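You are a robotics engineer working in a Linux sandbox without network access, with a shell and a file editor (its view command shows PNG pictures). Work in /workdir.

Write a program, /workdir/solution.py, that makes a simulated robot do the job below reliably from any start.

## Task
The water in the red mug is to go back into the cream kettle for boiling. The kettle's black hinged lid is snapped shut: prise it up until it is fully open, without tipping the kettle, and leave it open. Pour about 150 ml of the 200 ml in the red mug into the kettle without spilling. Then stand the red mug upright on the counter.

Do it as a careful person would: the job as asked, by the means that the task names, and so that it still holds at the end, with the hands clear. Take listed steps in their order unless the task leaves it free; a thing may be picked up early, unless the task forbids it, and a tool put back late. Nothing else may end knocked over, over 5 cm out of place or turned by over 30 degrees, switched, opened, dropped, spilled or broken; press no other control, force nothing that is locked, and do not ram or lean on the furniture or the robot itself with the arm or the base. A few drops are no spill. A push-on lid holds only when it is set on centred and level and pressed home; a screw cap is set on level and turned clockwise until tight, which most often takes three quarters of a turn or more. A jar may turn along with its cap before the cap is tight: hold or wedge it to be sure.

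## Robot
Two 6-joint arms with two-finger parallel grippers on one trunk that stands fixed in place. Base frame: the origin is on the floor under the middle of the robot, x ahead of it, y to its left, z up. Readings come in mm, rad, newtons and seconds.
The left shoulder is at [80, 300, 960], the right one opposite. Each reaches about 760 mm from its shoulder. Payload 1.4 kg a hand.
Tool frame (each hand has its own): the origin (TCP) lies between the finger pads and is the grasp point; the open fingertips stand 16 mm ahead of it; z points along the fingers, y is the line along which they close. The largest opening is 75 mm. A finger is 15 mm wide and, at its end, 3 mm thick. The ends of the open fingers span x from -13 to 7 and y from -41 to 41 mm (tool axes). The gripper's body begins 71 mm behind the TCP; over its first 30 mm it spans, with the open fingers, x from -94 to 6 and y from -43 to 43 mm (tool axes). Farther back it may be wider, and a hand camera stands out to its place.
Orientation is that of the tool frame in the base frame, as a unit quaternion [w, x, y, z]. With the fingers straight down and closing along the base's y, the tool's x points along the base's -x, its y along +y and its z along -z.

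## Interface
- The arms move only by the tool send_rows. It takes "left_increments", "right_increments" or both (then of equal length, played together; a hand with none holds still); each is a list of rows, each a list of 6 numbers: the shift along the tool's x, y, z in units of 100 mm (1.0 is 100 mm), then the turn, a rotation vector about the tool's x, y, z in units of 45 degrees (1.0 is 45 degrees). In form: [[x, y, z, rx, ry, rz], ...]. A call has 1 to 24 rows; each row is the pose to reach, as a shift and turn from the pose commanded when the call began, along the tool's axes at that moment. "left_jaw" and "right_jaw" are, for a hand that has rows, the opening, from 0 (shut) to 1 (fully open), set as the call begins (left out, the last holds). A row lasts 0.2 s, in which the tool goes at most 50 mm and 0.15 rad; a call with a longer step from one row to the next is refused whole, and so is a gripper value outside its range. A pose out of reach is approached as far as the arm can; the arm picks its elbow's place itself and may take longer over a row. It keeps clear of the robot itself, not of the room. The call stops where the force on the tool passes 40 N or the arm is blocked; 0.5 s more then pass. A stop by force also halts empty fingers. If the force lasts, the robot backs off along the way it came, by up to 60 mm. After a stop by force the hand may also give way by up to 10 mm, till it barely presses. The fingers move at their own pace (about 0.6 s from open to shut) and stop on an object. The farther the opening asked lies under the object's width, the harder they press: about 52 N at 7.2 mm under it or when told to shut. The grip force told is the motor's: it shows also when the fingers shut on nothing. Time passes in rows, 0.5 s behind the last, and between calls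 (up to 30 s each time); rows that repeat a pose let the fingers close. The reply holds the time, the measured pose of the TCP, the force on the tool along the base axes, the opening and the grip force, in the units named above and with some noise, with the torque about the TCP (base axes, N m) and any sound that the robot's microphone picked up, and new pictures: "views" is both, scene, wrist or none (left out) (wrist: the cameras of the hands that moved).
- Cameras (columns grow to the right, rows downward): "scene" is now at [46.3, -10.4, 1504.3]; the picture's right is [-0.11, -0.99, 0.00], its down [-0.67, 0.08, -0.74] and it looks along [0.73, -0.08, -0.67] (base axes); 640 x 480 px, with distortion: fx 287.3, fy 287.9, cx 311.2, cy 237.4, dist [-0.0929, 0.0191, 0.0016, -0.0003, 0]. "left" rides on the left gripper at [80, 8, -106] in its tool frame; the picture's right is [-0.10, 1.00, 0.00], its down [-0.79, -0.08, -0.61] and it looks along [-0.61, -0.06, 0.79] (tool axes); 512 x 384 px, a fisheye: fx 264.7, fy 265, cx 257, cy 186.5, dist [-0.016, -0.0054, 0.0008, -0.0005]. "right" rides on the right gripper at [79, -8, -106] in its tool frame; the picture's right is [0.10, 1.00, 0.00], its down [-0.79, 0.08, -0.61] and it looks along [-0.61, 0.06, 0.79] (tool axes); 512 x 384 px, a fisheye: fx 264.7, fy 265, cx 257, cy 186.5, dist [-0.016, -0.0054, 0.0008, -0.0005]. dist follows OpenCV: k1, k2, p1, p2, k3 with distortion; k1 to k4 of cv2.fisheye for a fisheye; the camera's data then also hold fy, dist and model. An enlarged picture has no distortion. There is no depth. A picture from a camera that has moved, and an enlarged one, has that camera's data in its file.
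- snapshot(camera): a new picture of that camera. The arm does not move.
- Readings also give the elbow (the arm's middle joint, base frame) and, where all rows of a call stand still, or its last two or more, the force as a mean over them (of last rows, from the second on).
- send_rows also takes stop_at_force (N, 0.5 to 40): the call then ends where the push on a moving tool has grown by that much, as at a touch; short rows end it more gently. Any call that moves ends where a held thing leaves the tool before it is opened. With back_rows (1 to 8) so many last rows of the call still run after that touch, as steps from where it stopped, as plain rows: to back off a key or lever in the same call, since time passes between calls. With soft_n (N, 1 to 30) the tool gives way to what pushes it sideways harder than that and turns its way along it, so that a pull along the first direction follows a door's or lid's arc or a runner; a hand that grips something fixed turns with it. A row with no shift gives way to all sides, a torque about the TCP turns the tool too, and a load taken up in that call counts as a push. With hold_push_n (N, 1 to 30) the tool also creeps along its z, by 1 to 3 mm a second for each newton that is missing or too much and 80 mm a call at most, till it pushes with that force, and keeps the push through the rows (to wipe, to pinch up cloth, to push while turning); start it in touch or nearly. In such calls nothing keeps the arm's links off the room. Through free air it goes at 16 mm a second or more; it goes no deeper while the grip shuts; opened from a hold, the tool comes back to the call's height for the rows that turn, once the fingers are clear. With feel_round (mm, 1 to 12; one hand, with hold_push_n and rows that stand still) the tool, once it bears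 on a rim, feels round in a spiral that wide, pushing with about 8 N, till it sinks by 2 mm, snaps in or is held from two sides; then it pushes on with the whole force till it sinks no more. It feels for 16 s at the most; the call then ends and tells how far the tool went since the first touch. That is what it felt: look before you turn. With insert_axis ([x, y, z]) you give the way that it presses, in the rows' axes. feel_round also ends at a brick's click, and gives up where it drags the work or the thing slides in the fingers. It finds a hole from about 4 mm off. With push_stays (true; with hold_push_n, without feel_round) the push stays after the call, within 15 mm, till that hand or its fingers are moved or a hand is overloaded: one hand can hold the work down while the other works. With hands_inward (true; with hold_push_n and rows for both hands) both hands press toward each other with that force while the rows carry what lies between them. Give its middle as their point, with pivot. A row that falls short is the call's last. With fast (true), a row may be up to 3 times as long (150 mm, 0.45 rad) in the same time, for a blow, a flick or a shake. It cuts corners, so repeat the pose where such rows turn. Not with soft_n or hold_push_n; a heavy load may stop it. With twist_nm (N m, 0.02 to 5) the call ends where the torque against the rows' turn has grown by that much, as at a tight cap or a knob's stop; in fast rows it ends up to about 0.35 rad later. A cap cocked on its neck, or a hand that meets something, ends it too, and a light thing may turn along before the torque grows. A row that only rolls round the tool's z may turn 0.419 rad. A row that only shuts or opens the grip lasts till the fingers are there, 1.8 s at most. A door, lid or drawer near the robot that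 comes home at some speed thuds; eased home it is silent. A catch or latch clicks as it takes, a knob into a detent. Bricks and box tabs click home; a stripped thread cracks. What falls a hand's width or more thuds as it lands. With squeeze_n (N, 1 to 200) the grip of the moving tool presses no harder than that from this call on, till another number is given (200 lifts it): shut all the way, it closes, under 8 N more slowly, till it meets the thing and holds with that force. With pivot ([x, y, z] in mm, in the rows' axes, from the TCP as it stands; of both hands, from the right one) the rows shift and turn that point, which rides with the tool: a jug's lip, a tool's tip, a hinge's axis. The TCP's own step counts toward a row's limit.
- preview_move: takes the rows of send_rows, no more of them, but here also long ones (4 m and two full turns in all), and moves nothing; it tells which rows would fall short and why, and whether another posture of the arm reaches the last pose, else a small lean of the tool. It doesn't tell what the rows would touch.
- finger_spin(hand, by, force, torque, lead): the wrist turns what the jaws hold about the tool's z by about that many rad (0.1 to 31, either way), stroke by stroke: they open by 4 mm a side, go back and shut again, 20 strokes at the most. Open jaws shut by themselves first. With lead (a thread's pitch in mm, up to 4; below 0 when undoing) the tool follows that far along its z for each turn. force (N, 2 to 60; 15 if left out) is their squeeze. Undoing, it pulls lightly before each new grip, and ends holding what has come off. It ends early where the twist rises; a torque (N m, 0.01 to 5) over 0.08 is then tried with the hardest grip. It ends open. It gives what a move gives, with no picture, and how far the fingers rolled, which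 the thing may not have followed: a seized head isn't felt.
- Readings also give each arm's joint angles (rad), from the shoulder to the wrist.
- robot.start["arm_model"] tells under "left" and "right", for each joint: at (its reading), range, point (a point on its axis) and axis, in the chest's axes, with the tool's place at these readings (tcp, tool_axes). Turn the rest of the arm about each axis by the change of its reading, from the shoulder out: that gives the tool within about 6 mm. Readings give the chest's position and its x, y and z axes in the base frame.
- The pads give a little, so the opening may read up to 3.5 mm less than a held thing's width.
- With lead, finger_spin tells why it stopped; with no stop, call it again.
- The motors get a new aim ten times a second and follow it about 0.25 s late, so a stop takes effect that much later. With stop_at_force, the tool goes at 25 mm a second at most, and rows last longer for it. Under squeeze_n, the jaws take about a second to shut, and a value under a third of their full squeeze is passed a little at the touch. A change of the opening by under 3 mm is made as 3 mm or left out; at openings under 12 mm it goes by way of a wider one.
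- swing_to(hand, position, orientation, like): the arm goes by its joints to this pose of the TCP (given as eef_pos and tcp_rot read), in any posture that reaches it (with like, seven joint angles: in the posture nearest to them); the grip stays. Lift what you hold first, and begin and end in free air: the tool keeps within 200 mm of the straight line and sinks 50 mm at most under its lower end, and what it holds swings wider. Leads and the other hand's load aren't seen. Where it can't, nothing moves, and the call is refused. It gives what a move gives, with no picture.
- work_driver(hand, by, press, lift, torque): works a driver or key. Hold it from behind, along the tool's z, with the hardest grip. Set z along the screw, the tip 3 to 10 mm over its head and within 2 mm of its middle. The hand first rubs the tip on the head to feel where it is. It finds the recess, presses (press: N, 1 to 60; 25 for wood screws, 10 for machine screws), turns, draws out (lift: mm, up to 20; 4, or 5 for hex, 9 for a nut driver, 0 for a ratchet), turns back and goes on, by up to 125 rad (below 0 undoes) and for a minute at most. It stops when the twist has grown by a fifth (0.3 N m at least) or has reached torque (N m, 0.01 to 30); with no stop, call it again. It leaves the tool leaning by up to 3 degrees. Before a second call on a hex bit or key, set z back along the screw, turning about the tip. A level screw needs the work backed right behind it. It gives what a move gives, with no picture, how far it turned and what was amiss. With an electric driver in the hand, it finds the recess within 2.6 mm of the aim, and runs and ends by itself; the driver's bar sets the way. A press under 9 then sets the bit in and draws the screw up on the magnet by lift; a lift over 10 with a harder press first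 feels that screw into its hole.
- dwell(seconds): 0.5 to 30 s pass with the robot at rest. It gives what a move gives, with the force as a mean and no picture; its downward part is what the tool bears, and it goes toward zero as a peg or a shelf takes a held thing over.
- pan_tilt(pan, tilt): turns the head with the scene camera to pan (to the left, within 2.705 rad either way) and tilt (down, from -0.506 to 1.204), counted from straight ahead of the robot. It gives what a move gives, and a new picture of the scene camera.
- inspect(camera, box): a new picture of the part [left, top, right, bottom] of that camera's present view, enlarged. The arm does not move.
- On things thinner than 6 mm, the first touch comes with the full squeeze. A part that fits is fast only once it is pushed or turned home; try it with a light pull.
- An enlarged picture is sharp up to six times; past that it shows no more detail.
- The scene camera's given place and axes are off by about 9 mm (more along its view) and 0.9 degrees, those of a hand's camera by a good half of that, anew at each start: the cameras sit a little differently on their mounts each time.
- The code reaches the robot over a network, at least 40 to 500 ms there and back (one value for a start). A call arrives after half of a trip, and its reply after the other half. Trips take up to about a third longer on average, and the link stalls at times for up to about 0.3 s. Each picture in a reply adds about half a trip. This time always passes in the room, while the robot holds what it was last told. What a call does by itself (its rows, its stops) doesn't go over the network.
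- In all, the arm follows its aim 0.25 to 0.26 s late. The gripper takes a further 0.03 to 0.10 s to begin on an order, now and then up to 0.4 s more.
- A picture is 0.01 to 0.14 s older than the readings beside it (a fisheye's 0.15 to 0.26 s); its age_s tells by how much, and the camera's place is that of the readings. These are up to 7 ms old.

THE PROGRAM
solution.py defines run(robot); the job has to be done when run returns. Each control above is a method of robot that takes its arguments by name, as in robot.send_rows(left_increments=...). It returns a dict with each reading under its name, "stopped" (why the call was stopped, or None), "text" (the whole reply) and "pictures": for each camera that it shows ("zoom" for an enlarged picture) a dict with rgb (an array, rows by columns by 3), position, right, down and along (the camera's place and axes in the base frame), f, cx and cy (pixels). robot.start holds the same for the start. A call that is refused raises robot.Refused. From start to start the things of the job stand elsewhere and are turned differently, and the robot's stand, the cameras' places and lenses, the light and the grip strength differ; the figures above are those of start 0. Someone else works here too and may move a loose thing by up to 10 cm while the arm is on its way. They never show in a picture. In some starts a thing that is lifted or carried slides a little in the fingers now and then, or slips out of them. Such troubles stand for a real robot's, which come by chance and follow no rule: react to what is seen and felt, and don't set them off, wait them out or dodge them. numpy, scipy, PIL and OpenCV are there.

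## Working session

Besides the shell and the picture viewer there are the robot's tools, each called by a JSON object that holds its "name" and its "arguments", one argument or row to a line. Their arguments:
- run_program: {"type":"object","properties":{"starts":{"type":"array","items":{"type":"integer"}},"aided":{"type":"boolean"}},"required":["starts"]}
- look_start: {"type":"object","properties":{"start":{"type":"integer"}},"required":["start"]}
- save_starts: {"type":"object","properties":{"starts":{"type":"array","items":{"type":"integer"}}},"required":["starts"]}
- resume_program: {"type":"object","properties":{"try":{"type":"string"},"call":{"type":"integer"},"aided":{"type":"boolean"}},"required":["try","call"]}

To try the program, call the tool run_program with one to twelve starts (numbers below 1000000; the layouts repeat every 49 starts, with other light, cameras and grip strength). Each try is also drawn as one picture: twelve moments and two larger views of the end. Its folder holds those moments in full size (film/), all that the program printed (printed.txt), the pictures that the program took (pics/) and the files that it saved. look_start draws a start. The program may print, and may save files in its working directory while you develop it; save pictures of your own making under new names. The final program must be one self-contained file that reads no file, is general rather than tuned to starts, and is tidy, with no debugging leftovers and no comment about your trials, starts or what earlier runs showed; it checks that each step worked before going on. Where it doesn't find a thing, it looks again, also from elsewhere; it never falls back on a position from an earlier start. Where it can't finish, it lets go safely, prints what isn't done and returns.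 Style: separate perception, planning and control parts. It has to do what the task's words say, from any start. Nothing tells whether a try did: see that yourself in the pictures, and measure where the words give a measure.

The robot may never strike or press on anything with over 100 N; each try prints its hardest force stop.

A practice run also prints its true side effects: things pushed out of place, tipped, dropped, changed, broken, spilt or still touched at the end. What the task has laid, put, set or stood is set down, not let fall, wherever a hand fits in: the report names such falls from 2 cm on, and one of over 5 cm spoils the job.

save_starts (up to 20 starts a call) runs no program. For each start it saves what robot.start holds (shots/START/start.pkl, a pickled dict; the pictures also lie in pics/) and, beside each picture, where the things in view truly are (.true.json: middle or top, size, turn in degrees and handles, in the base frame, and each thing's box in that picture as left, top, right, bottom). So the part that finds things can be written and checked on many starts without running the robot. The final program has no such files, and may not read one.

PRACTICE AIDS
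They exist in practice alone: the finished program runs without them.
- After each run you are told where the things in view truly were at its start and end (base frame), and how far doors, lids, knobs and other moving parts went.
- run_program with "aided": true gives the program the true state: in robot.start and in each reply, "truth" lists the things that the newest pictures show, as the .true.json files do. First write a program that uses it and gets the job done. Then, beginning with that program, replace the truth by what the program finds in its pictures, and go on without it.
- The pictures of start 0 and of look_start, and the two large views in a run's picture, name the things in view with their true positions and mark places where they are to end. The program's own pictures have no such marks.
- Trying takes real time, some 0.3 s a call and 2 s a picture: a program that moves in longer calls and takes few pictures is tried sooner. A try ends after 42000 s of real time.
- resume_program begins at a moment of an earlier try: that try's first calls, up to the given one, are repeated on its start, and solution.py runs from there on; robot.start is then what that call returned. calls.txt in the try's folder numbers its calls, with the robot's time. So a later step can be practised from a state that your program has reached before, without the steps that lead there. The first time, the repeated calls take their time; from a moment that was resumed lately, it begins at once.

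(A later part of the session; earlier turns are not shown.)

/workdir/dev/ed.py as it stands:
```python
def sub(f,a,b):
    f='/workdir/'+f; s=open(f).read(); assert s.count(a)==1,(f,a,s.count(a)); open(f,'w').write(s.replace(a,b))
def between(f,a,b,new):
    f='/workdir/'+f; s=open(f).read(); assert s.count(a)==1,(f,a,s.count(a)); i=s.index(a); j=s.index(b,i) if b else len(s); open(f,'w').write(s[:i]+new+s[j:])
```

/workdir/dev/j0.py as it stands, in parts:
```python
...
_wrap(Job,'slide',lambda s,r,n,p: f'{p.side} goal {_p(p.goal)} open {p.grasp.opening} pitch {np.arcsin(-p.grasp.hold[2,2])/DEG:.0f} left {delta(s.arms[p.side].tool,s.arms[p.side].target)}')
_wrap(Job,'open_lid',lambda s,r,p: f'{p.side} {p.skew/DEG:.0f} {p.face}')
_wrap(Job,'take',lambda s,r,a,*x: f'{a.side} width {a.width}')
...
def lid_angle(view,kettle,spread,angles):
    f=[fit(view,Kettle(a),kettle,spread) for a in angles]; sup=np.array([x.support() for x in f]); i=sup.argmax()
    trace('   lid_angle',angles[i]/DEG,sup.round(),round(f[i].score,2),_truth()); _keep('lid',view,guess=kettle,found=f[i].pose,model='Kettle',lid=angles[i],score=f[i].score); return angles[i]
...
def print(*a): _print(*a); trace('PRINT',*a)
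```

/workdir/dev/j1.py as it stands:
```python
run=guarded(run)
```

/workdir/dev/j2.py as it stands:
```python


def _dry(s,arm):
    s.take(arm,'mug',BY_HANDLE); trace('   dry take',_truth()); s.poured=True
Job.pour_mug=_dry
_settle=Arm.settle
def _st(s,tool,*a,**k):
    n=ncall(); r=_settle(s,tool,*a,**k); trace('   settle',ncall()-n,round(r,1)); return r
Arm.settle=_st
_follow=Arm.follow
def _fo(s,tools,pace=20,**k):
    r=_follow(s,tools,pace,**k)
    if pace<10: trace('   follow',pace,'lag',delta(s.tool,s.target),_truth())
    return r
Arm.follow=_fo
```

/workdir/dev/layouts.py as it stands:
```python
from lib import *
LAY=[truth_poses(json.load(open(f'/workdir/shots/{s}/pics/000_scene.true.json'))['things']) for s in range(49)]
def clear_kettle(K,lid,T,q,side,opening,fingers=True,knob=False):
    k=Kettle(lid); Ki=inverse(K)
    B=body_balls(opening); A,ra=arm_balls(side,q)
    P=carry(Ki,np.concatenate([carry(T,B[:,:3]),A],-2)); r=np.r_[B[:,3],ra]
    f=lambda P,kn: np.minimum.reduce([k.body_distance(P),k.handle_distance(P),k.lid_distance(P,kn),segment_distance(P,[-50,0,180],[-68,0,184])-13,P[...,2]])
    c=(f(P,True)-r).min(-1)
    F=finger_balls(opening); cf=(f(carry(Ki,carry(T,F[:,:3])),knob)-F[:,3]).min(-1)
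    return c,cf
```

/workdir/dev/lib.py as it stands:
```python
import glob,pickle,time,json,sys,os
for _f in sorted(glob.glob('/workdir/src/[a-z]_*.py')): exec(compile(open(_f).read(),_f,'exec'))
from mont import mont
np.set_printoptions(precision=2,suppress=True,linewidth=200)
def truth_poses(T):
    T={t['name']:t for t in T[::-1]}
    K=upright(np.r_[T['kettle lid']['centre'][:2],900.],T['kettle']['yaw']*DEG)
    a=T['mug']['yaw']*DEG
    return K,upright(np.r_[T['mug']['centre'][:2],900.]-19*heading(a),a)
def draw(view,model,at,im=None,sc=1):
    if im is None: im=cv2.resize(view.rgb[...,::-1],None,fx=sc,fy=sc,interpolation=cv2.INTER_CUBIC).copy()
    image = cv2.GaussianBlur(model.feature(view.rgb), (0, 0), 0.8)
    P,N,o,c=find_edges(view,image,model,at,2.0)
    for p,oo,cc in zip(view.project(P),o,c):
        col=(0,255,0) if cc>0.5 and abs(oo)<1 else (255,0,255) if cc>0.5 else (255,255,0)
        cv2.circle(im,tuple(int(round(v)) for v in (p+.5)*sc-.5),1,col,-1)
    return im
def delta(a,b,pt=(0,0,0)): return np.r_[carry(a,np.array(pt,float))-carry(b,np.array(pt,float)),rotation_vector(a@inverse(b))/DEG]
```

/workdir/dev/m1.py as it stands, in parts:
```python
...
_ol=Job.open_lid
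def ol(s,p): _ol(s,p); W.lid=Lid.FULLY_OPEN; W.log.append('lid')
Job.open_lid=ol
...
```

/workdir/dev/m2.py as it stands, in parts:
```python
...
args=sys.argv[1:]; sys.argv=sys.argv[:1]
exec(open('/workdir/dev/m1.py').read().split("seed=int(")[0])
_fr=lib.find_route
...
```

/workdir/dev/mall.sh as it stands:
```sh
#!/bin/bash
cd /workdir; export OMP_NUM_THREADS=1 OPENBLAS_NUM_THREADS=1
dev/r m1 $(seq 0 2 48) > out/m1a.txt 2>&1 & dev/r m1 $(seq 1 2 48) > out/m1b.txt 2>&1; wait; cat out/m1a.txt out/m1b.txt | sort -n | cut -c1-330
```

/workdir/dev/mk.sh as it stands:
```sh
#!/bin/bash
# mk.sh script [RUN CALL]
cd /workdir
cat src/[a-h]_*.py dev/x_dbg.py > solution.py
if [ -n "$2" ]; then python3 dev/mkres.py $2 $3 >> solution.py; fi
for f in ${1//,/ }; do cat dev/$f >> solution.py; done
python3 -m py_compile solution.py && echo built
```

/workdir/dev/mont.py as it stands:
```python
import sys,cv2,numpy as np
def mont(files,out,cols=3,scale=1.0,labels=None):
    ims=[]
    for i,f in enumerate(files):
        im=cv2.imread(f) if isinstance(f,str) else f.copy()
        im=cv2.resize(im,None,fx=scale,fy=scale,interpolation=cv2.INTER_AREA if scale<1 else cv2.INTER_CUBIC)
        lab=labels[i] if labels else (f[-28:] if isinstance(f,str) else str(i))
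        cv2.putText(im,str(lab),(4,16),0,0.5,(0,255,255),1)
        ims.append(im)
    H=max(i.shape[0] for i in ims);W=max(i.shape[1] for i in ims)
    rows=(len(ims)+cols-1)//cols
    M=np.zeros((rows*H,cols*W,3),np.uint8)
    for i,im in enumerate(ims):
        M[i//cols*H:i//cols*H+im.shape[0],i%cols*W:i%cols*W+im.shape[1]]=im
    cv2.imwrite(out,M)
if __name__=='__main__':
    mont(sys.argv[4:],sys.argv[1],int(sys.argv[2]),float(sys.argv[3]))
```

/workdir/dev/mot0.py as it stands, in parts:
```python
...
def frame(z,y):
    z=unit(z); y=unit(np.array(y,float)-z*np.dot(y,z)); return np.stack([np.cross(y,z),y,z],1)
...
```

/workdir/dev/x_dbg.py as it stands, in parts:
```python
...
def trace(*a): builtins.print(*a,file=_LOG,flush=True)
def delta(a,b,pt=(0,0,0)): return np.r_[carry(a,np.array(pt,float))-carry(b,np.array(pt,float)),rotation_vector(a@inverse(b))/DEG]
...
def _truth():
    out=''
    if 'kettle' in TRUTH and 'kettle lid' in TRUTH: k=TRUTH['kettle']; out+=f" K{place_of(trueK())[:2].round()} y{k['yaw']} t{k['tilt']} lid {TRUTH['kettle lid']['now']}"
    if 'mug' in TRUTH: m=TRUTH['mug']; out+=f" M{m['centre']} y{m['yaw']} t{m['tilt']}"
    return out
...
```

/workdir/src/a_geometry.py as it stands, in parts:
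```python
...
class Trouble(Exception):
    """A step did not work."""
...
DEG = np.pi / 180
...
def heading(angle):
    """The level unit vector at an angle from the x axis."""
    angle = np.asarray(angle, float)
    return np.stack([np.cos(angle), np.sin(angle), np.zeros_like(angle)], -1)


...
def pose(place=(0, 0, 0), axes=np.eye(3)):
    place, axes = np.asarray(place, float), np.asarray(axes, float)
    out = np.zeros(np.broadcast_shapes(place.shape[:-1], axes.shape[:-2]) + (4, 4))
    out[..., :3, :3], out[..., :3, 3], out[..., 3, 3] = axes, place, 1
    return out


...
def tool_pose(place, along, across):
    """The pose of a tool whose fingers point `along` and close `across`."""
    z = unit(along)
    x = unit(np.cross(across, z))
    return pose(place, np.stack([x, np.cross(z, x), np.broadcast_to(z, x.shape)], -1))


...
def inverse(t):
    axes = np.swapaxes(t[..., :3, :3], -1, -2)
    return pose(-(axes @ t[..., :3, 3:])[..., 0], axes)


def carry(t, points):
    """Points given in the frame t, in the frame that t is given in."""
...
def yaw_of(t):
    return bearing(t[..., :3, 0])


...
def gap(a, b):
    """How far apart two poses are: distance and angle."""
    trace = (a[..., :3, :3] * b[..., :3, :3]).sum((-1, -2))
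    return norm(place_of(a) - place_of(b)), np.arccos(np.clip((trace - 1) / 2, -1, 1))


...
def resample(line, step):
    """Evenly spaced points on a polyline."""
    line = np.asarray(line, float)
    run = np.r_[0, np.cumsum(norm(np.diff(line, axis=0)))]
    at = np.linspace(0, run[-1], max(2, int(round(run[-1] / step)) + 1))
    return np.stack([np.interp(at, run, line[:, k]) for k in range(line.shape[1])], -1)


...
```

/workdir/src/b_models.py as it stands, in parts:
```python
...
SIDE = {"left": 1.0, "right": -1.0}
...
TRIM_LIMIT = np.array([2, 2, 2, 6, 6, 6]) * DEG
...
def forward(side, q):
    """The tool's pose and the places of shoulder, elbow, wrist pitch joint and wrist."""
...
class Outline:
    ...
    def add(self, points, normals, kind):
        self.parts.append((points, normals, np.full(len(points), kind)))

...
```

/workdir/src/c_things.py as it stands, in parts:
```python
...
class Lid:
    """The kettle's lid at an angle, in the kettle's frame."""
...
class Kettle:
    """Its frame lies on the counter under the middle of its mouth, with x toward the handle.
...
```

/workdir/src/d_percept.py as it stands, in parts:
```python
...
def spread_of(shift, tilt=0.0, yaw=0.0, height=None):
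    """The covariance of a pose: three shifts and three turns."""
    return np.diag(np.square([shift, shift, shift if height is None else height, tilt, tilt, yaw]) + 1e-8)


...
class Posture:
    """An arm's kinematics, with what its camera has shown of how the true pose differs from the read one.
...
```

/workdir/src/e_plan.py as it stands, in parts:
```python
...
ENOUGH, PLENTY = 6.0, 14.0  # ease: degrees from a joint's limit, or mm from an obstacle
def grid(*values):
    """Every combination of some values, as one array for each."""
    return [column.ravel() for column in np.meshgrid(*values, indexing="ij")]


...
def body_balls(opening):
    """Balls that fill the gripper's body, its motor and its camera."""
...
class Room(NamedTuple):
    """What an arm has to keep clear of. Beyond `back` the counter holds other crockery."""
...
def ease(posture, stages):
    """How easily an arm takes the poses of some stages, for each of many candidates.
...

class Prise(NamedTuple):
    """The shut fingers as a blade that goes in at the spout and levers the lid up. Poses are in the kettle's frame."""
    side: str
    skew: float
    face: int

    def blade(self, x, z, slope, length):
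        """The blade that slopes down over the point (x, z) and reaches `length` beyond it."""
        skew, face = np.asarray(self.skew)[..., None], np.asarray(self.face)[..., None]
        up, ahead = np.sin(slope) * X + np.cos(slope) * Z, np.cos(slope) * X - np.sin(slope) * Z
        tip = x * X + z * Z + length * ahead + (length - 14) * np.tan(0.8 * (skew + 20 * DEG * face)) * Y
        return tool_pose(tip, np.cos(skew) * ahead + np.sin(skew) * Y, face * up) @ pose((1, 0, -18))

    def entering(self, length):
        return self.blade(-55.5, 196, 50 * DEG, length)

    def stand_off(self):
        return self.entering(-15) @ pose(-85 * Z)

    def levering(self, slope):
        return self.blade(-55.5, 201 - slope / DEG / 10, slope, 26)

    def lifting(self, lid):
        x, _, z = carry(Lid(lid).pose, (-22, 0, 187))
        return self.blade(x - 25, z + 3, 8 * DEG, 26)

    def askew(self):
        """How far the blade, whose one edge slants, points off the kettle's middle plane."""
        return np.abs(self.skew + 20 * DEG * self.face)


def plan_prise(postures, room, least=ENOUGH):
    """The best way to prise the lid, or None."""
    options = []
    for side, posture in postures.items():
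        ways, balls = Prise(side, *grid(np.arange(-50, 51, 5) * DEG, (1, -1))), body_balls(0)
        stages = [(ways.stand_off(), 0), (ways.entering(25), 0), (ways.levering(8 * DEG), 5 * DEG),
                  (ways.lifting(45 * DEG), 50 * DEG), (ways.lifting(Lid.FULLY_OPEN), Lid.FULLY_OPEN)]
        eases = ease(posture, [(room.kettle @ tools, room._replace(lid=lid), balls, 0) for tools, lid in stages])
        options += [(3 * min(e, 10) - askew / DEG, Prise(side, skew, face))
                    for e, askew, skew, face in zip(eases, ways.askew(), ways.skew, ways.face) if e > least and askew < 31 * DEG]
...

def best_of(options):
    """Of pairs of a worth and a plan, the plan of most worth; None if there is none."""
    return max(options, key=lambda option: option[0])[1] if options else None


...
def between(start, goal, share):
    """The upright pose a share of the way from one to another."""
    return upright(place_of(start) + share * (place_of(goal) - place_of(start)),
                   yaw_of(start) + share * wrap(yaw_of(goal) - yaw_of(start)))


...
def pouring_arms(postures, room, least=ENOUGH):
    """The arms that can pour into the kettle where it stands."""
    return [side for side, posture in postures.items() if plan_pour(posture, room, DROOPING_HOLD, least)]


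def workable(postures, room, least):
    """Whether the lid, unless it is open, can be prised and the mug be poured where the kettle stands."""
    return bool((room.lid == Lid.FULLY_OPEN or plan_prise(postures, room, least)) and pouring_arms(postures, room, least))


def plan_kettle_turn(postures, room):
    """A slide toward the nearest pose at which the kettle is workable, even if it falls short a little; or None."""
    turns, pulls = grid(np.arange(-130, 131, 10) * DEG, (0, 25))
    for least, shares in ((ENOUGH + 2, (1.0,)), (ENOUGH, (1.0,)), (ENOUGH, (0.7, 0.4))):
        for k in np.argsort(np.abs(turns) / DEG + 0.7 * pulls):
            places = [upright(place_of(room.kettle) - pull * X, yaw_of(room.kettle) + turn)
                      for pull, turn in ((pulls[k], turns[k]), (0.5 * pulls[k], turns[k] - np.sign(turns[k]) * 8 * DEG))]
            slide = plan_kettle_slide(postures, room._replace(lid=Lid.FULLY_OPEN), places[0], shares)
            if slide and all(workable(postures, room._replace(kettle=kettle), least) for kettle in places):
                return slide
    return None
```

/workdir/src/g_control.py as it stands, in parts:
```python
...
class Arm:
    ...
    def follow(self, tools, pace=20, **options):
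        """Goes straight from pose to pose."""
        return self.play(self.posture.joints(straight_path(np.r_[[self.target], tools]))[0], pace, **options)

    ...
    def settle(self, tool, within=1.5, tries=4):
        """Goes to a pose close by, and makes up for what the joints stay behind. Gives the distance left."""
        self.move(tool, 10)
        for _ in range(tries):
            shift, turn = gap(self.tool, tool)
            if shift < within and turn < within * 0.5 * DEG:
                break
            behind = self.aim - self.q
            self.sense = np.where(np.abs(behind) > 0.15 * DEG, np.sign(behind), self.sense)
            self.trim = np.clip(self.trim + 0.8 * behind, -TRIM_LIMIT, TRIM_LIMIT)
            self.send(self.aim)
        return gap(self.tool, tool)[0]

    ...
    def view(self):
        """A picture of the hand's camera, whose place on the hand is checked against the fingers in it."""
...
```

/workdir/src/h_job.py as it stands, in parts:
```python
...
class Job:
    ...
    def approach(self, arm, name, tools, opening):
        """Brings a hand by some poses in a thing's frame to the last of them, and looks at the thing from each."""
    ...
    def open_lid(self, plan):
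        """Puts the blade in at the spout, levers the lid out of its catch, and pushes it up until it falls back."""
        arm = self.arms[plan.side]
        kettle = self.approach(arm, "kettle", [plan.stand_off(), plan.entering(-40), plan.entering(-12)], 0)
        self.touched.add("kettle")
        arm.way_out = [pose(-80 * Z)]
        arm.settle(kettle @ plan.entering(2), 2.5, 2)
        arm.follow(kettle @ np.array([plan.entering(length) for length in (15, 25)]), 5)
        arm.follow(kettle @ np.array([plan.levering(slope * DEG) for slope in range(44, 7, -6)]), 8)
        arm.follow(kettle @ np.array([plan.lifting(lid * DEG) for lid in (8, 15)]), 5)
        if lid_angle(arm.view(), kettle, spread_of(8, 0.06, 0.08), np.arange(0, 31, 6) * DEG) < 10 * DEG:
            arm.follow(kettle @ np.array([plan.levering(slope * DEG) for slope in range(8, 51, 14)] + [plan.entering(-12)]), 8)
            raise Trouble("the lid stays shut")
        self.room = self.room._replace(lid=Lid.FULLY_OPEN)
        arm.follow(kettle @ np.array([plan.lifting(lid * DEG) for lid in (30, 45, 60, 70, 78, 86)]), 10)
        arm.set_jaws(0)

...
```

```bash
cd /workdir; sed -n 155,192p src/c_things.py; cat > dev/z5.py <<'E'
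from lib import *
side=np.r_[56*heading(np.arange(90,140,8)*DEG)[:,:2],Kettle.SPOUT]
rim=np.insert(resample(np.r_[side,side[::-1]*(1,-1)],1.0),2,196,axis=1)
ys=np.arange(-32,33,1.0)
def blade_d(p):
    x,y,z=p[...,0],np.abs(p[...,1]),p[...,2]
    t=np.interp(z,[-63,-40,-10,16],[30,24,9,3])
    return np.maximum.reduce([x-7,(z-24-x)*0.707,(y-t)*0.97,z-16])
for LZ in (192,196):
  lid=np.concatenate([np.c_[np.full(len(ys),x),ys,np.full(len(ys),z)] for x,z in((-43,LZ),(-43,198),(-43,202),(-40,LZ),(-36,LZ),(-32,LZ))])
  P=np.r_[rim,lid]
  for skew in (-10,5,20,35,50):
    out=[]
    for slope in (50,60,70):
        s=slope*DEG; up,ahead=np.sin(s)*X+np.cos(s)*Z,np.cos(s)*X-np.sin(s)*Z
        R=tool_pose((0,0,0),np.cos(skew*DEG)*ahead+np.sin(skew*DEG)*Y,-up)@pose((0.5,0,-16))
        x,y,z=grid(np.arange(-56,-33,1.),np.arange(-16,17,1.),np.arange(176,198,1.)); T=np.c_[x,y,z]
        ok=blade_d(carry(inverse(R),P[None]-T[:,None])).min(1)>0
        corners=carry(R,np.array([(7,0,16),(-8,0,16)],float))
        eng=((T[:,None]+corners-(-43,0,LZ))@ahead).max(1)-100*~ok
        k=eng.argmax(); out.append(f'{slope}: eng {eng[k]:5.1f} at {T[k].astype(int)}')
    print(LZ,skew,' | '.join(out))
E
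dev/r z5
```

```text
            else:
                lines.ring(self.FOOT_R, self.FOOT_Z, far, "dark", (0, -1), self.FOOT_TUBE)
            lines.ring(self.LIP_R, self.LIP_Z, near, "dark", (0, 1))
        else:
            far = lines.arc_facing_eye(np.pi, 48)
        if eye[2] > self.HEIGHT:
            lines.ring(self.FAR_R, self.FAR_Z, far, "faint", (1, 0))
        body = len(lines.result()[0])
        lines.tube(strip_y(self.HANDLE, 4)[1:-1], self.HANDLE_RADIUS, "dark", self.HANDLE_WIDE)
        points, normals, kinds = lines.result()
        # The handle is paler than the body, so in front of it its edges face the other way.
        behind = points - 130 * unit(eye - points)
        normals[body:][hidden(eye, behind[body:], self.body_distance, 130, -1.0)] *= -1
        seen = np.r_[~hidden(eye, behind[:body], self.handle_distance, 260, 0.5),
                     ~hidden(eye, points[body:], self.body_distance, 130, 1.0)]
        return points[seen], normals[seen], kinds[seen]


class Fingers:
    """The edges of the open fingers as the hand's own camera sees them, in the tool frame."""
    SLANT = np.array([(-4.0, 15), (-11.5, 7), (-18.5, -2), (-24.6, -11), (-30.3, -19), (-34.6, -27)])  # x, z
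    BACK = np.array([(4.2, 16), (5.5, 4), (6.5, -9), (10.0, -21), (14.0, -33), (17.8, -45)])  # thickness, z
    TIP = 18.9
    MIDDLE = np.zeros(3)
    CONTRAST = {"dark": 0.15}
    feature = staticmethod(brightness)

    def __init__(self, opening):
        self.opening = opening

    def outline(self, eye):
        lines, half = Outline(eye), self.opening / 2
        thickness, z = resample(self.BACK, 4).T
        for sign in (1, -1):
            lines.curve(np.insert(resample(self.SLANT, 4), 1, sign * half, axis=1), -sign * Y, "dark")
            lines.curve(np.c_[np.interp(z, [-55, 18], [11, 4.5]), sign * (half + thickness), z], sign * Y, "dark")
            lines.curve(np.array([(4, sign * (half + y), self.TIP) for y in (0.9, 1.4, 1.9)]), Z, "dark")
        return lines.result()
192 -10 50: eng   0.9 at [-46 -13 190] | 60: eng   4.1 at [-46 -14 187] | 70: eng   7.8 at [-46 -15 184]
192 5 50: eng   3.8 at [-44  -7 187] | 60: eng   7.9 at [-44  -8 183] | 70: eng  12.2 at [-45  -8 179]
192 20 50: eng   6.5 at [-44   2 186] | 60: eng  10.7 at [-44   1 182] | 70: eng  16.0 at [-45   2 177]
192 35 50: eng   4.0 at [-47   8 189] | 60: eng   8.9 at [-46   9 185] | 70: eng  13.3 at [-47  10 181]
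192 50 50: eng  10.3 at [-55 -16 176] | 60: eng   5.0 at [-48  14 190] | 70: eng   8.4 at [-49  14 187]
196 -10 50: eng   5.3 at [-44 -15 190] | 60: eng   9.5 at [-44 -15 186] | 70: eng  11.6 at [-46 -15 184]
196 5 50: eng  10.4 at [-41  -7 185] | 60: eng  14.1 at [-42  -7 181] | 70: eng  17.2 at [-44  -8 178]
196 20 50: eng  11.6 at [-42   2 185] | 60: eng  15.6 at [-43   1 181] | 70: eng  19.7 at [-45   2 177]
196 35 50: eng   9.8 at [-44   9 188] | 60: eng  13.7 at [-45  10 184] | 70: eng  17.4 at [-46   9 181]
196 50 50: eng  13.4 at [-55 -16 176] | 60: eng   9.8 at [-47  16 189] | 70: eng  12.2 at [-49  14 187]
```

```bash
cd /workdir/dev; python3 - <<'E'
from ed import sub,between
between('src/e_plan.py','class Prise(','def best_of','''class Prise(NamedTuple):
    """The shut fingers as a blade that goes in at the spout and levers the lid up. Poses are in the kettle's frame.

    The blade lies on one `face`, is turned in its plane by `skew`, and goes in at the slope `steep`.
    """
    side: str
    skew: float
    face: int
    steep: float

    def askew(self):
        """How far the blade, whose one edge slants, points off the kettle's middle plane."""
        return self.skew + 20 * DEG * self.face

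    def blade(self, x, z, slope, length=0.0):
        """The blade that slopes down over the point (x, z), reaches `length` beyond it and lies evenly in the spout."""
        skew, face, slope, askew = (np.asarray(value)[..., None] for value in (self.skew, self.face, slope, self.askew()))
        up, ahead = np.sin(slope) * X + np.cos(slope) * Z, np.cos(slope) * X - np.sin(slope) * Z
        tip = x * X + z * Z + length * ahead + 22 * askew * Y
        return tool_pose(tip, np.cos(skew) * ahead + np.sin(skew) * Y, face * up) @ pose((1, 0, -18))

    def coming(self):
        """The poses on the way to the spout."""
        return [self.blade(-66, 208, 48 * DEG) @ pose(-85 * Z), self.blade(-56, 200, self.steep, -30), self.dipping(-10)]

    def dipping(self, depth):
        return self.blade(-53, Kettle.HEIGHT - depth, self.steep)

    def levering(self, slope):
        return self.blade(-54, 201, slope, 26) - np.multiply.outer(slope / DEG / 10, pose(Z) - np.eye(4))

    def lifting(self, lid):
        x, _, z = carry(Lid(lid).pose, (-22, 0, 187))
        return self.blade(x - 25, z + 3, 8 * DEG, 26)


def plan_prise(postures, room, least=ENOUGH):
    """The best way to prise the lid, or None. The steeper and straighter the blade, the farther it gets under the lid."""
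    options = []
    for side, posture in postures.items():
        askew, face, steep = grid(np.arange(-30, 31, 5) * DEG, (1, -1), np.array([50, 55, 60, 66]) * DEG)
        ways, balls = Prise(side, askew - 20 * DEG * face, face, steep), body_balls(0)
        stages = [(tools, 0) for tools in ways.coming() + [ways.levering(steep)]]
        stages += [(ways.levering(8 * DEG), 5 * DEG), (ways.lifting(45 * DEG), 50 * DEG), (ways.lifting(Lid.FULLY_OPEN), Lid.FULLY_OPEN)]
        eases = ease(posture, [(room.kettle @ tools, room._replace(lid=lid), balls, 0) for tools, lid in stages])
        worth = 3 * np.minimum(eases, 10) + (1.5 * steep - np.abs(askew)) / DEG
        options += [(worth[k], Prise(side, ways.skew[k], face[k], steep[k])) for k in np.flatnonzero(eases > least)]
    return best_of(options)


''')
sub('src/e_plan.py',"""        return self.blade(-54, 201, slope, 26) - np.multiply.outer(slope / DEG / 10, pose(Z) - np.eye(4))
""","""        return pose(np.multiply.outer(-slope / DEG / 10, Z)) @ self.blade(-54, 201, slope, 26)
""")
between('src/h_job.py','        kettle = self.approach(arm, "kettle"','        self.room = self.room._replace(lid=Lid.FULLY_OPEN)','''        kettle = self.approach(arm, "kettle", plan.coming(), 0)
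        self.touched.add("kettle")
        arm.way_out = [pose(-80 * Z)]
        levering = [plan.levering(slope) for slope in np.linspace(plan.steep, 8 * DEG, 9)]
        arm.follow(kettle @ np.array([plan.dipping(18), levering[0]]), 5)
        arm.follow(kettle @ np.array(levering[1:]), 8)
        arm.follow(kettle @ np.array([plan.lifting(lid * DEG) for lid in (8, 15)]), 5)
        if lid_angle(arm.view(), kettle, spread_of(8, 0.06, 0.08), np.array([0, 7, 12, 18, 24]) * DEG) == 0:
            arm.follow(kettle @ np.array(levering[::-1] + [plan.dipping(-10)]), 8)
            raise Trouble("the lid stays shut")
''')
E
cd ..; cat > dev/z6.py <<'E'
from layouts import *
P={h:Posture(h) for h in SIDE}
for s in range(49):
    K,M=LAY[s]; room=Room(K,0.,M,M[0,3]+70); p=plan_prise(P,room)
    print(s,int(K[0,3]),round(yaw_of(K)/DEG),'-' if p is None else f'{p.side[0]} a{p.askew()/DEG:.0f} f{p.face} s{p.steep/DEG:.0f}',end=' | ' if s%5<4 else '\n')
E
dev/r z6; cat > dev/z7.py <<'E'
from lib import *
np.set_printoptions(precision=2)
S=pickle.load(open(sys.argv[1]+'/log.pkl','rb'))['sent']
for e in S:
    if int(sys.argv[2])<=e['call']<=int(sys.argv[3]):
        T=lambda q: forward(e['side'],q)[0]
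        print(e['call'],'aim-q',(e['aim']-e['q'])/DEG,'cmd-q',(e['cmd']-e['q'])/DEG,round(gap(T(e['q']),T(e['aim']))[0],1),'q',(e['q']/DEG).round())
E
echo; dev/r z7 runs/023_start24 32 52
```

```text
0 580 127 - | 1 446 115 r a-25 f1 s66 | 2 541 120 - | 3 464 88 r a-20 f1 s55 | 4 541 -78 l a20 f-1 s66
5 401 -89 l a20 f-1 s66 | 6 498 -87 l a20 f-1 s66 | 7 551 -2 l a-5 f1 s55 | 8 544 121 - | 9 545 77 r a-25 f1 s66
10 516 -56 l a15 f-1 s66 | 11 542 100 - | 12 493 55 r a0 f1 s50 | 13 565 103 - | 14 576 54 l a-30 f1 s60
15 535 7 l a0 f1 s55 | 16 581 95 r a-30 f1 s50 | 17 544 83 l a-30 f1 s50 | 18 525 -173 - | 19 598 134 -
20 581 143 - | 21 547 80 r a-30 f1 s50 | 22 556 90 r a-30 f1 s50 | 23 597 178 - | 24 569 -175 -
25 609 -101 - | 26 499 -96 l a20 f-1 s66 | 27 551 101 r a-30 f1 s55 | 28 464 -77 l a10 f-1 s66 | 29 531 -149 -
30 564 98 - | 31 536 -132 - | 32 559 69 l a-30 f1 s66 | 33 526 -128 - | 34 589 -79 l a30 f-1 s66
35 554 82 r a-30 f1 s50 | 36 512 19 l a-10 f1 s60 | 37 566 33 l a-20 f1 s66 | 38 507 -73 l a5 f-1 s60 | 39 597 -48 l a0 f-1 s50
40 539 102 - | 41 562 -162 - | 42 505 56 l a-20 f1 s66 | 43 519 135 - | 44 569 2 l a-5 f1 s55
45 538 -89 l a20 f-1 s66 | 46 581 68 r a-20 f1 s55 | 47 604 90 - | 48 541 -153 - | 
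32 aim-q [ 0.15  0.23 -0.82  0.47 -0.19  0.08] cmd-q [ 0.01  0.73 -1.24  0.8  -0.49  0.34] 2.4 q [ 27.  26.  47.  75. -52.   2.]
33 aim-q [ 0.22 -0.07  0.35 -0.41 -0.18  0.02] cmd-q [ 0.08  0.43 -0.07 -0.08 -0.48  0.28] 1.7 q [ 27.  26.  46.  76. -52.   2.]
34 aim-q [-0.07  0.05 -0.03  0.23  0.25  0.09] cmd-q [-0.21  0.55 -0.45 -0.1   0.55 -0.17] 1.0 q [ 19.  32.  42.  69. -47.  -6.]
35 aim-q [-0.07  0.03  0.03  0.19  0.25  0.09] cmd-q [-0.21  0.53 -0.39 -0.14  0.55 -0.17] 1.1 q [ 19.  32.  42.  69. -47.  -6.]
36 aim-q [ 0.02 -0.26  0.17  0.02 -0.25  0.09] cmd-q [-0.12 -0.76  0.59 -0.31  0.05 -0.17] 1.9 q [ 16.  30.  53.  59. -46.  -9.]
37 aim-q [ 0.08 -0.41  0.31 -0.39  0.28  0.18] cmd-q [-0.05 -1.11  0.86 -0.7  -0.21 -0.01] 1.9 q [ 16.  30.  52.  60. -46.  -9.]
38 aim-q [ 0.01  0.08 -0.5   0.51  0.15 -0.2 ] cmd-q [-0.06 -0.95  0.3  -0.11  0.48  0.27] 1.3 q [ 16.  29.  53.  59. -46.  -8.]
39 aim-q [ 0.    0.11 -0.54  0.52  0.15 -0.2 ] cmd-q [-0.06 -0.92  0.26 -0.1   0.48  0.27] 1.3 q [ 16.  29.  53.  59. -46.  -8.]
40 aim-q [-0.08  0.14 -0.2  -0.33  0.15 -0.27] cmd-q [ 0.13 -0.89  0.6  -0.29  0.48 -0.29] 1.7 q [ 17.  28.  54.  60. -45.  -8.]
41 aim-q [-0.09  0.48  0.13  0.36 -0.23 -0.18] cmd-q [ 0.06 -0.44 -0.07 -0.53  0.22 -0.44] 4.7 q [ 17.  28.  54.  59. -45.  -8.]
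42 aim-q [-0.09  0.31 -0.36  0.39  0.14  0.21] cmd-q [-0.01  0.78 -0.45  0.45 -0.19 -0.2 ] 1.4 q [ 17.  28.  54.  59. -45.  -9.]
43 aim-q [-0.1   0.24 -0.27  0.28  0.11  0.27] cmd-q [-0.02  0.71 -0.37  0.34 -0.22 -0.13] 1.1 q [ 17.  28.  54.  60. -45.  -9.]
44 aim-q [-0.04 -0.46  0.29 -0.    0.07  0.23] cmd-q [ 0.04  0.    0.2  -0.3  -0.26 -0.13] 2.3 q [ 17.  29.  53.  60. -45.  -9.]
45 aim-q [-0.02 -0.23 -0.32  0.08  0.02 -0.17] cmd-q [ 0.03 -1.13  0.67 -0.21 -0.26  0.12] 3.4 q [ 17.  28.  54.  60. -45.  -8.]
46 aim-q [-0.05  0.13  0.15 -0.16  0.16 -0.12] cmd-q [-0.02 -0.95  0.04 -0.39 -0.1  -0.48] 1.9 q [ 17.  28.  53.  60. -45.  -8.]
47 aim-q [ 0.04  0.16  0.17  0.2  -0.3   0.23] cmd-q [ 0.03 -0.81  0.17 -0.46  0.17 -0.23] 2.2 q [ 17.  28.  53.  60. -45.  -9.]
48 aim-q [-0.04  0.16 -0.87 -0.01  0.   -0.18] cmd-q [-0.02  0.32  0.11  0.16 -0.37  0.07] 4.0 q [ 17.  28.  54.  60. -45.  -8.]
49 aim-q [-0.59  0.5  -0.3   0.15  0.28 -0.1 ] cmd-q [-0.85 -0.34  0.68 -0.35  0.51 -0.37] 5.2 q [ 16.  26.  59.  55. -44. -10.]
50 aim-q [-0.25  0.15  0.36  0.13 -0.28  0.13] cmd-q [-0.98  0.7   0.26 -0.25  0.17 -0.23] 4.2 q [ 16.  27.  58.  55. -44. -10.]
51 aim-q [-0.21  0.19  0.27  0.21 -0.3   0.17] cmd-q [-1.15  0.86  1.3  -0.06 -0.68 -0.08] 3.9 q [ 15.  27.  58.  55. -44. -10.]
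52 aim-q [-0.48  1.29  0.66  2.53  0.78  0.23] cmd-q [-1.42  0.96  1.69  2.25  1.01 -0.03] 20.6 q [ 13.  24.  64.  46. -43. -13.]
```

```bash
cd /workdir/dev; python3 - <<'E'
from ed import sub,between
sub('src/e_plan.py','''        worth = 3 * np.minimum(eases, 10) + (1.5 * steep - np.abs(askew)) / DEG
        options += [(worth[k], Prise(side, ways.skew[k], face[k], steep[k])) for k in np.flatnonzero(eases > least)]
''','''        bites = (0.5 * steep - 0.2 * np.abs(askew)) / DEG - 12.5
        worth = 0.7 * np.minimum(eases, 10) + bites
        options += [(worth[k], Prise(side, ways.skew[k], face[k], steep[k])) for k in np.flatnonzero(np.minimum(eases, bites) > least)]
''')
sub('src/e_plan.py',"""    return bool((room.lid == Lid.FULLY_OPEN or plan_prise(postures, room, least)) and pouring_arms(postures, room, least))
""","""    return bool((room.lid == Lid.FULLY_OPEN or plan_prise(postures, room, least))
                and pouring_arms(postures, room, min(least, ENOUGH + 2)))
""")
sub('src/e_plan.py',"((ENOUGH + 2, (1.0,)), (ENOUGH, (1.0,)), (ENOUGH, (0.7, 0.4)))","((ENOUGH + 4, (1.0,)), (ENOUGH + 1, (1.0,)), (ENOUGH + 1, (0.7, 0.4)))")
sub('src/g_control.py','''            self.sense = np.where(np.abs(behind) > 0.15 * DEG, np.sign(behind), self.sense)
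            self.trim = np.clip(self.trim + 0.8 * behind, -TRIM_LIMIT, TRIM_LIMIT)
''','''            turning = (behind * self.sense < 0) & (np.abs(behind) > 0.15 * DEG)
            self.sense = np.where(turning, np.sign(behind), self.sense)
            self.trim = np.clip(self.trim + np.where(turning, 0.25, 0.7) * behind, -TRIM_LIMIT, TRIM_LIMIT)
''')
sub('dev/j0.py',"f'{p.side} {p.skew/DEG:.0f} {p.face}')","f'{p.side} askew {p.askew()/DEG:.0f} face {p.face} steep {p.steep/DEG:.0f}')")
sub('dev/j2.py',"if pace<10: trace('   follow',pace,'lag',delta(s.tool,s.target),_truth())","if pace<10: trace('   follow',pace,'lag',delta(s.tool,s.target)[:3],'tip',carry(inverse(JOB[0].room.kettle)@s.tool,np.array([-1,0,18.])),_truth())")
sub('dev/m1.py',"W.log.append('lid')","W.log.append(f'lid{p.side[0]}{p.askew()/DEG:.0f}/{p.steep/DEG:.0f}')")
E
cd ..; time dev/mall.sh | cut -c1-150 | head -60
```

```text
0 ok Kl-70 lidl-30/66 Mr+80 tipl[30 90 10  0] Kl+70 | K 3 5 | 235s wet 49 n 108 cpu 9
1 ok lidr-25/66 tipr[30 90 10  0] | K 0 0 | 122s wet 47 n 58 cpu 5
2 ok Kl-60 lidl-25/66 Mr+100 Mr+20 tipl[30 90 10  0] Kl+60 | K 5 1 | 273s wet 51 n 127 cpu 11
3 ok lidr-30/66 Mr+30 tipl[ 0 90 10 12] | K 0 0 | 160s wet 49 n 75 cpu 7
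4 ok lidl20/66 Ml+60 tipl[330 -90  10   0] | K 0 0 | 166s wet 53 n 78 cpu 7
5 ok lidl20/66 Mr-40 tipl[330 -90  10   0] | K 0 0 | 167s wet 56 n 77 cpu 7
6 ok lidl20/66 Mr-110 Mrh-30 tipl[330 -90  10   0] | K 0 0 | 209s wet 58 n 96 cpu 9
7 ok lidl-10/55 Mr-60 tipr[330 -75  10   0] | K 0 0 | 165s wet 49 n 78 cpu 6
8 ok Kl-50 lidl-25/66 Mr+30 tipl[30 90 10  0] Kl+49 | K 4 2 | 231s wet 52 n 109 cpu 9
9 ok lidr-25/66 Mr+50 tipr[30 90 10  0] | K 0 0 | 156s wet 48 n 76 cpu 6
10 ok lidl15/66 Mr+60 tipl[330 -90  10   0] | K 0 0 | 169s wet 54 n 79 cpu 6
11 ok Kl-30 lidl-30/66 Mr+100 tipl[30 90 10  0] Kl+28 | K 2 3 | 234s wet 51 n 108 cpu 9
12 ok lidl-25/66 Mr+20 tipl[30 90 10  0] | K 0 0 | 164s wet 49 n 77 cpu 7
13 ok Kl-30 lidr-25/55 Mr+30 tipr[30 90 10  0] Kl+30 | K 1 3 | 219s wet 53 n 106 cpu 11
14 ok lidl-30/60 Mr+40 tipr[50 90 10  0] | K 0 0 | 160s wet 51 n 76 cpu 6
15 ok lidl-25/66 Mr-60 tipr[330 -90  10   0] | K 0 0 | 164s wet 48 n 78 cpu 7
16 ok lidr-30/50 Mr-70 tipr[30 90 10  0] | K 0 0 | 156s wet 47 n 74 cpu 6
17 ok Kl-20 lidl-25/66 tipl[30 90 10  0] Kl+18 | K 3 1 | 188s wet 49 n 90 cpu 7
18 ok Kr+70 lidl30/66 Mr+60 tipl[  0 -90  10  12] Kr-62 | K 4 4 | 244s wet 54 n 111 cpu 10
19 ok Kl-80 lidl-30/66 Mr-60 tipr[70 75 22  0] Kl+79 | K 1 3 | 235s wet 47 n 109 cpu 9
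20 ok Kl-100 lidl-25/66 Mr+50 tipl[30 90 10  0] Kl+93 | K 5 4 | 242s wet 48 n 109 cpu 10
21 ok Kl-20 lidl-25/66 tipr[70 90 10  0] Kl+19 | K 6 2 | 188s wet 47 n 90 cpu 7
22 ok lidr-30/55 tipr[30 90 10  0] | K 0 0 | 120s wet 48 n 58 cpu 5
23 ok Kl+100 lidl30/66 Mrh-20 tipl[330 -90  10   0] Kl-94 | K 11 6 | 245s wet 55 n 111 cpu 9
24 ok Kl+63 Kl+30 lidl25/66 Mrh-70 tipl[330 -90  10   0] Kl-62 Kl-34 | K 2 0 | 305s wet 58 n 143 cpu 16
25 ok Kr+30 lidl30/66 Mr+40 tipl[330 -90  10   0] Kr-28 | K 4 2 | 229s wet 54 n 107 cpu 9
26 ok lidl20/66 Mr-100 tipl[330 -90  10   0] | K 0 0 | 174s wet 57 n 79 cpu 7
27 ok lidr-30/50 Mr-40 tipr[10 90 10 12] | K 0 0 | 154s wet 48 n 75 cpu 7
28 ok lidl10/66 Mrh-80 tipl[330 -90  10   0] | K 0 0 | 182s wet 59 n 82 cpu 7
29 ok Kl+50 lidl30/66 Mr-120 tipl[330 -90  10   0] Kl-46 | K 1 1 | 247s wet 58 n 110 cpu 10
30 ok Kl-50 lidl-25/66 Mr+80 tipl[30 90 10  0] Kl+50 | K 2 2 | 236s wet 49 n 110 cpu 9
31 ok Kl+50 lidl25/66 tipl[330 -90  10   0] Kl-45 | K 4 2 | 207s wet 58 n 96 cpu 8
32 ok lidl-30/66 tipr[60 75 16  0] | K 0 0 | 130s wet 48 n 61 cpu 4
33 ok Kr+30 lidl25/66 Mr+80 tipl[330 -90  10   0] Kr-28 | K 6 1 | 243s wet 59 n 111 cpu 10
34 ok lidl30/66 Mr-110 Mrh-50 tipl[330 -90  10   0] | K 0 0 | 209s wet 55 n 97 cpu 8
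35 ok lidr-30/50 Mr+60 tipr[30 90 10  0] | K 0 0 | 162s wet 51 n 77 cpu 6
36 ok lidl-15/66 tipr[320 -90  10   0] | K 0 0 | 126s wet 47 n 59 cpu 5
37 ok lidl-20/66 Mr+100 Mr+40 tipl[30 90 10  0] | K 0 0 | 201s wet 47 n 93 cpu 8
38 ok lidl15/66 Mr-30 tipl[330 -90  10   0] | K 0 0 | 166s wet 55 n 78 cpu 7
39 ok lidl30/66 Mr-50 tipr[  0 -75  10   0] | K 0 0 | 162s wet 49 n 77 cpu 6
40 ok Kl-20 lidl-25/66 Ml+30 tipl[30 90 10  0] Kl+18 | K 5 3 | 227s wet 52 n 108 cpu 9
41 ok Kr+70 lidl25/66 Mr+40 tipl[330 -90  10   0] Kr-66 | K 6 6 | 239s wet 55 n 109 cpu 11
42 ok lidl-20/66 Mr+110 tipl[30 90 10  0] | K 0 0 | 175s wet 50 n 79 cpu 7
43 ok Kl-60 lidr-30/60 Mr-20 tipr[30 90 10  0] Kl+57 | K 3 5 | 220s wet 47 n 107 cpu 11
44 ok lidl-10/55 Mr+20 tipl[40 90 10  0] | K 0 0 | 161s wet 47 n 78 cpu 6
45 ok lidl20/66 Mr+100 Mr+50 tipl[330 -90  10   0] | K 0 0 | 206s wet 56 n 94 cpu 8
46 ok lidr-30/60 Mr+70 tipr[30 90 10  0] | K 0 0 | 162s wet 52 n 77 cpu 6
47 ok Kl-16 Trouble: the kettle is out of reach. Trouble: the kettle is out of reach. Trouble: the kettle is out of reach. Kl-8 lidl-30/50 tipl[ 0 90 
48 ok Kr+60 lidl30/66 Mrh-30 tipl[330 -90  10   0] Kr-56 | K 3 1 | 239s wet 53 n 111 cpu 9
real	3m25.806s
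user	6m25.643s
sys	0m15.763s
```

```bash
cd /workdir/dev; python3 - <<'E'
from ed import sub,between
sub('src/e_plan.py',"turns, pulls = grid(np.arange(-130, 131, 10) * DEG, (0, 25))","turns, pulls = grid(np.arange(-130, 131, 10) * DEG, (0, 25, 55))")
sub('src/e_plan.py',"(0.5 * pulls[k], turns[k]","(0.7 * pulls[k], turns[k]")
E
cd ..; for s in 0 1 2; do SEED=$s dev/r m1 47 24 2>&1 | cut -c1-200; done; dev/mk.sh j0.py,j2.py,j1.py
```

```text
47 ok Kl-20 lidr-25/50 tipl[ 0 90 10 12] Kl+17 | K 8 1 | 191s wet 50 n 91 cpu 9
24 ok Kl+90 lidl20/66 Mrh-70 tipl[330 -90  10   0] Kl-88 | K 9 8 | 248s wet 58 n 113 cpu 11
47 ok Kl-20 lidl-30/66 tipl[ 0 90 10 12] Kl+19 | K 8 1 | 197s wet 51 n 92 cpu 10
24 ok Kl+80 lidl30/66 Mrh-80 tipl[  0 -90  10  12] Kl-74 | K 3 1 | 247s wet 56 n 113 cpu 11
47 ok Kl-20 lidr-25/50 tipl[ 0 90 10 12] Kl+19 | K 5 0 | 191s wet 51 n 91 cpu 9
24 ok Kl+80 lidl30/66 Mrh-80 tipl[  0 -90  10  12] Kl-73 | K 6 1 | 243s wet 54 n 111 cpu 10
built
```

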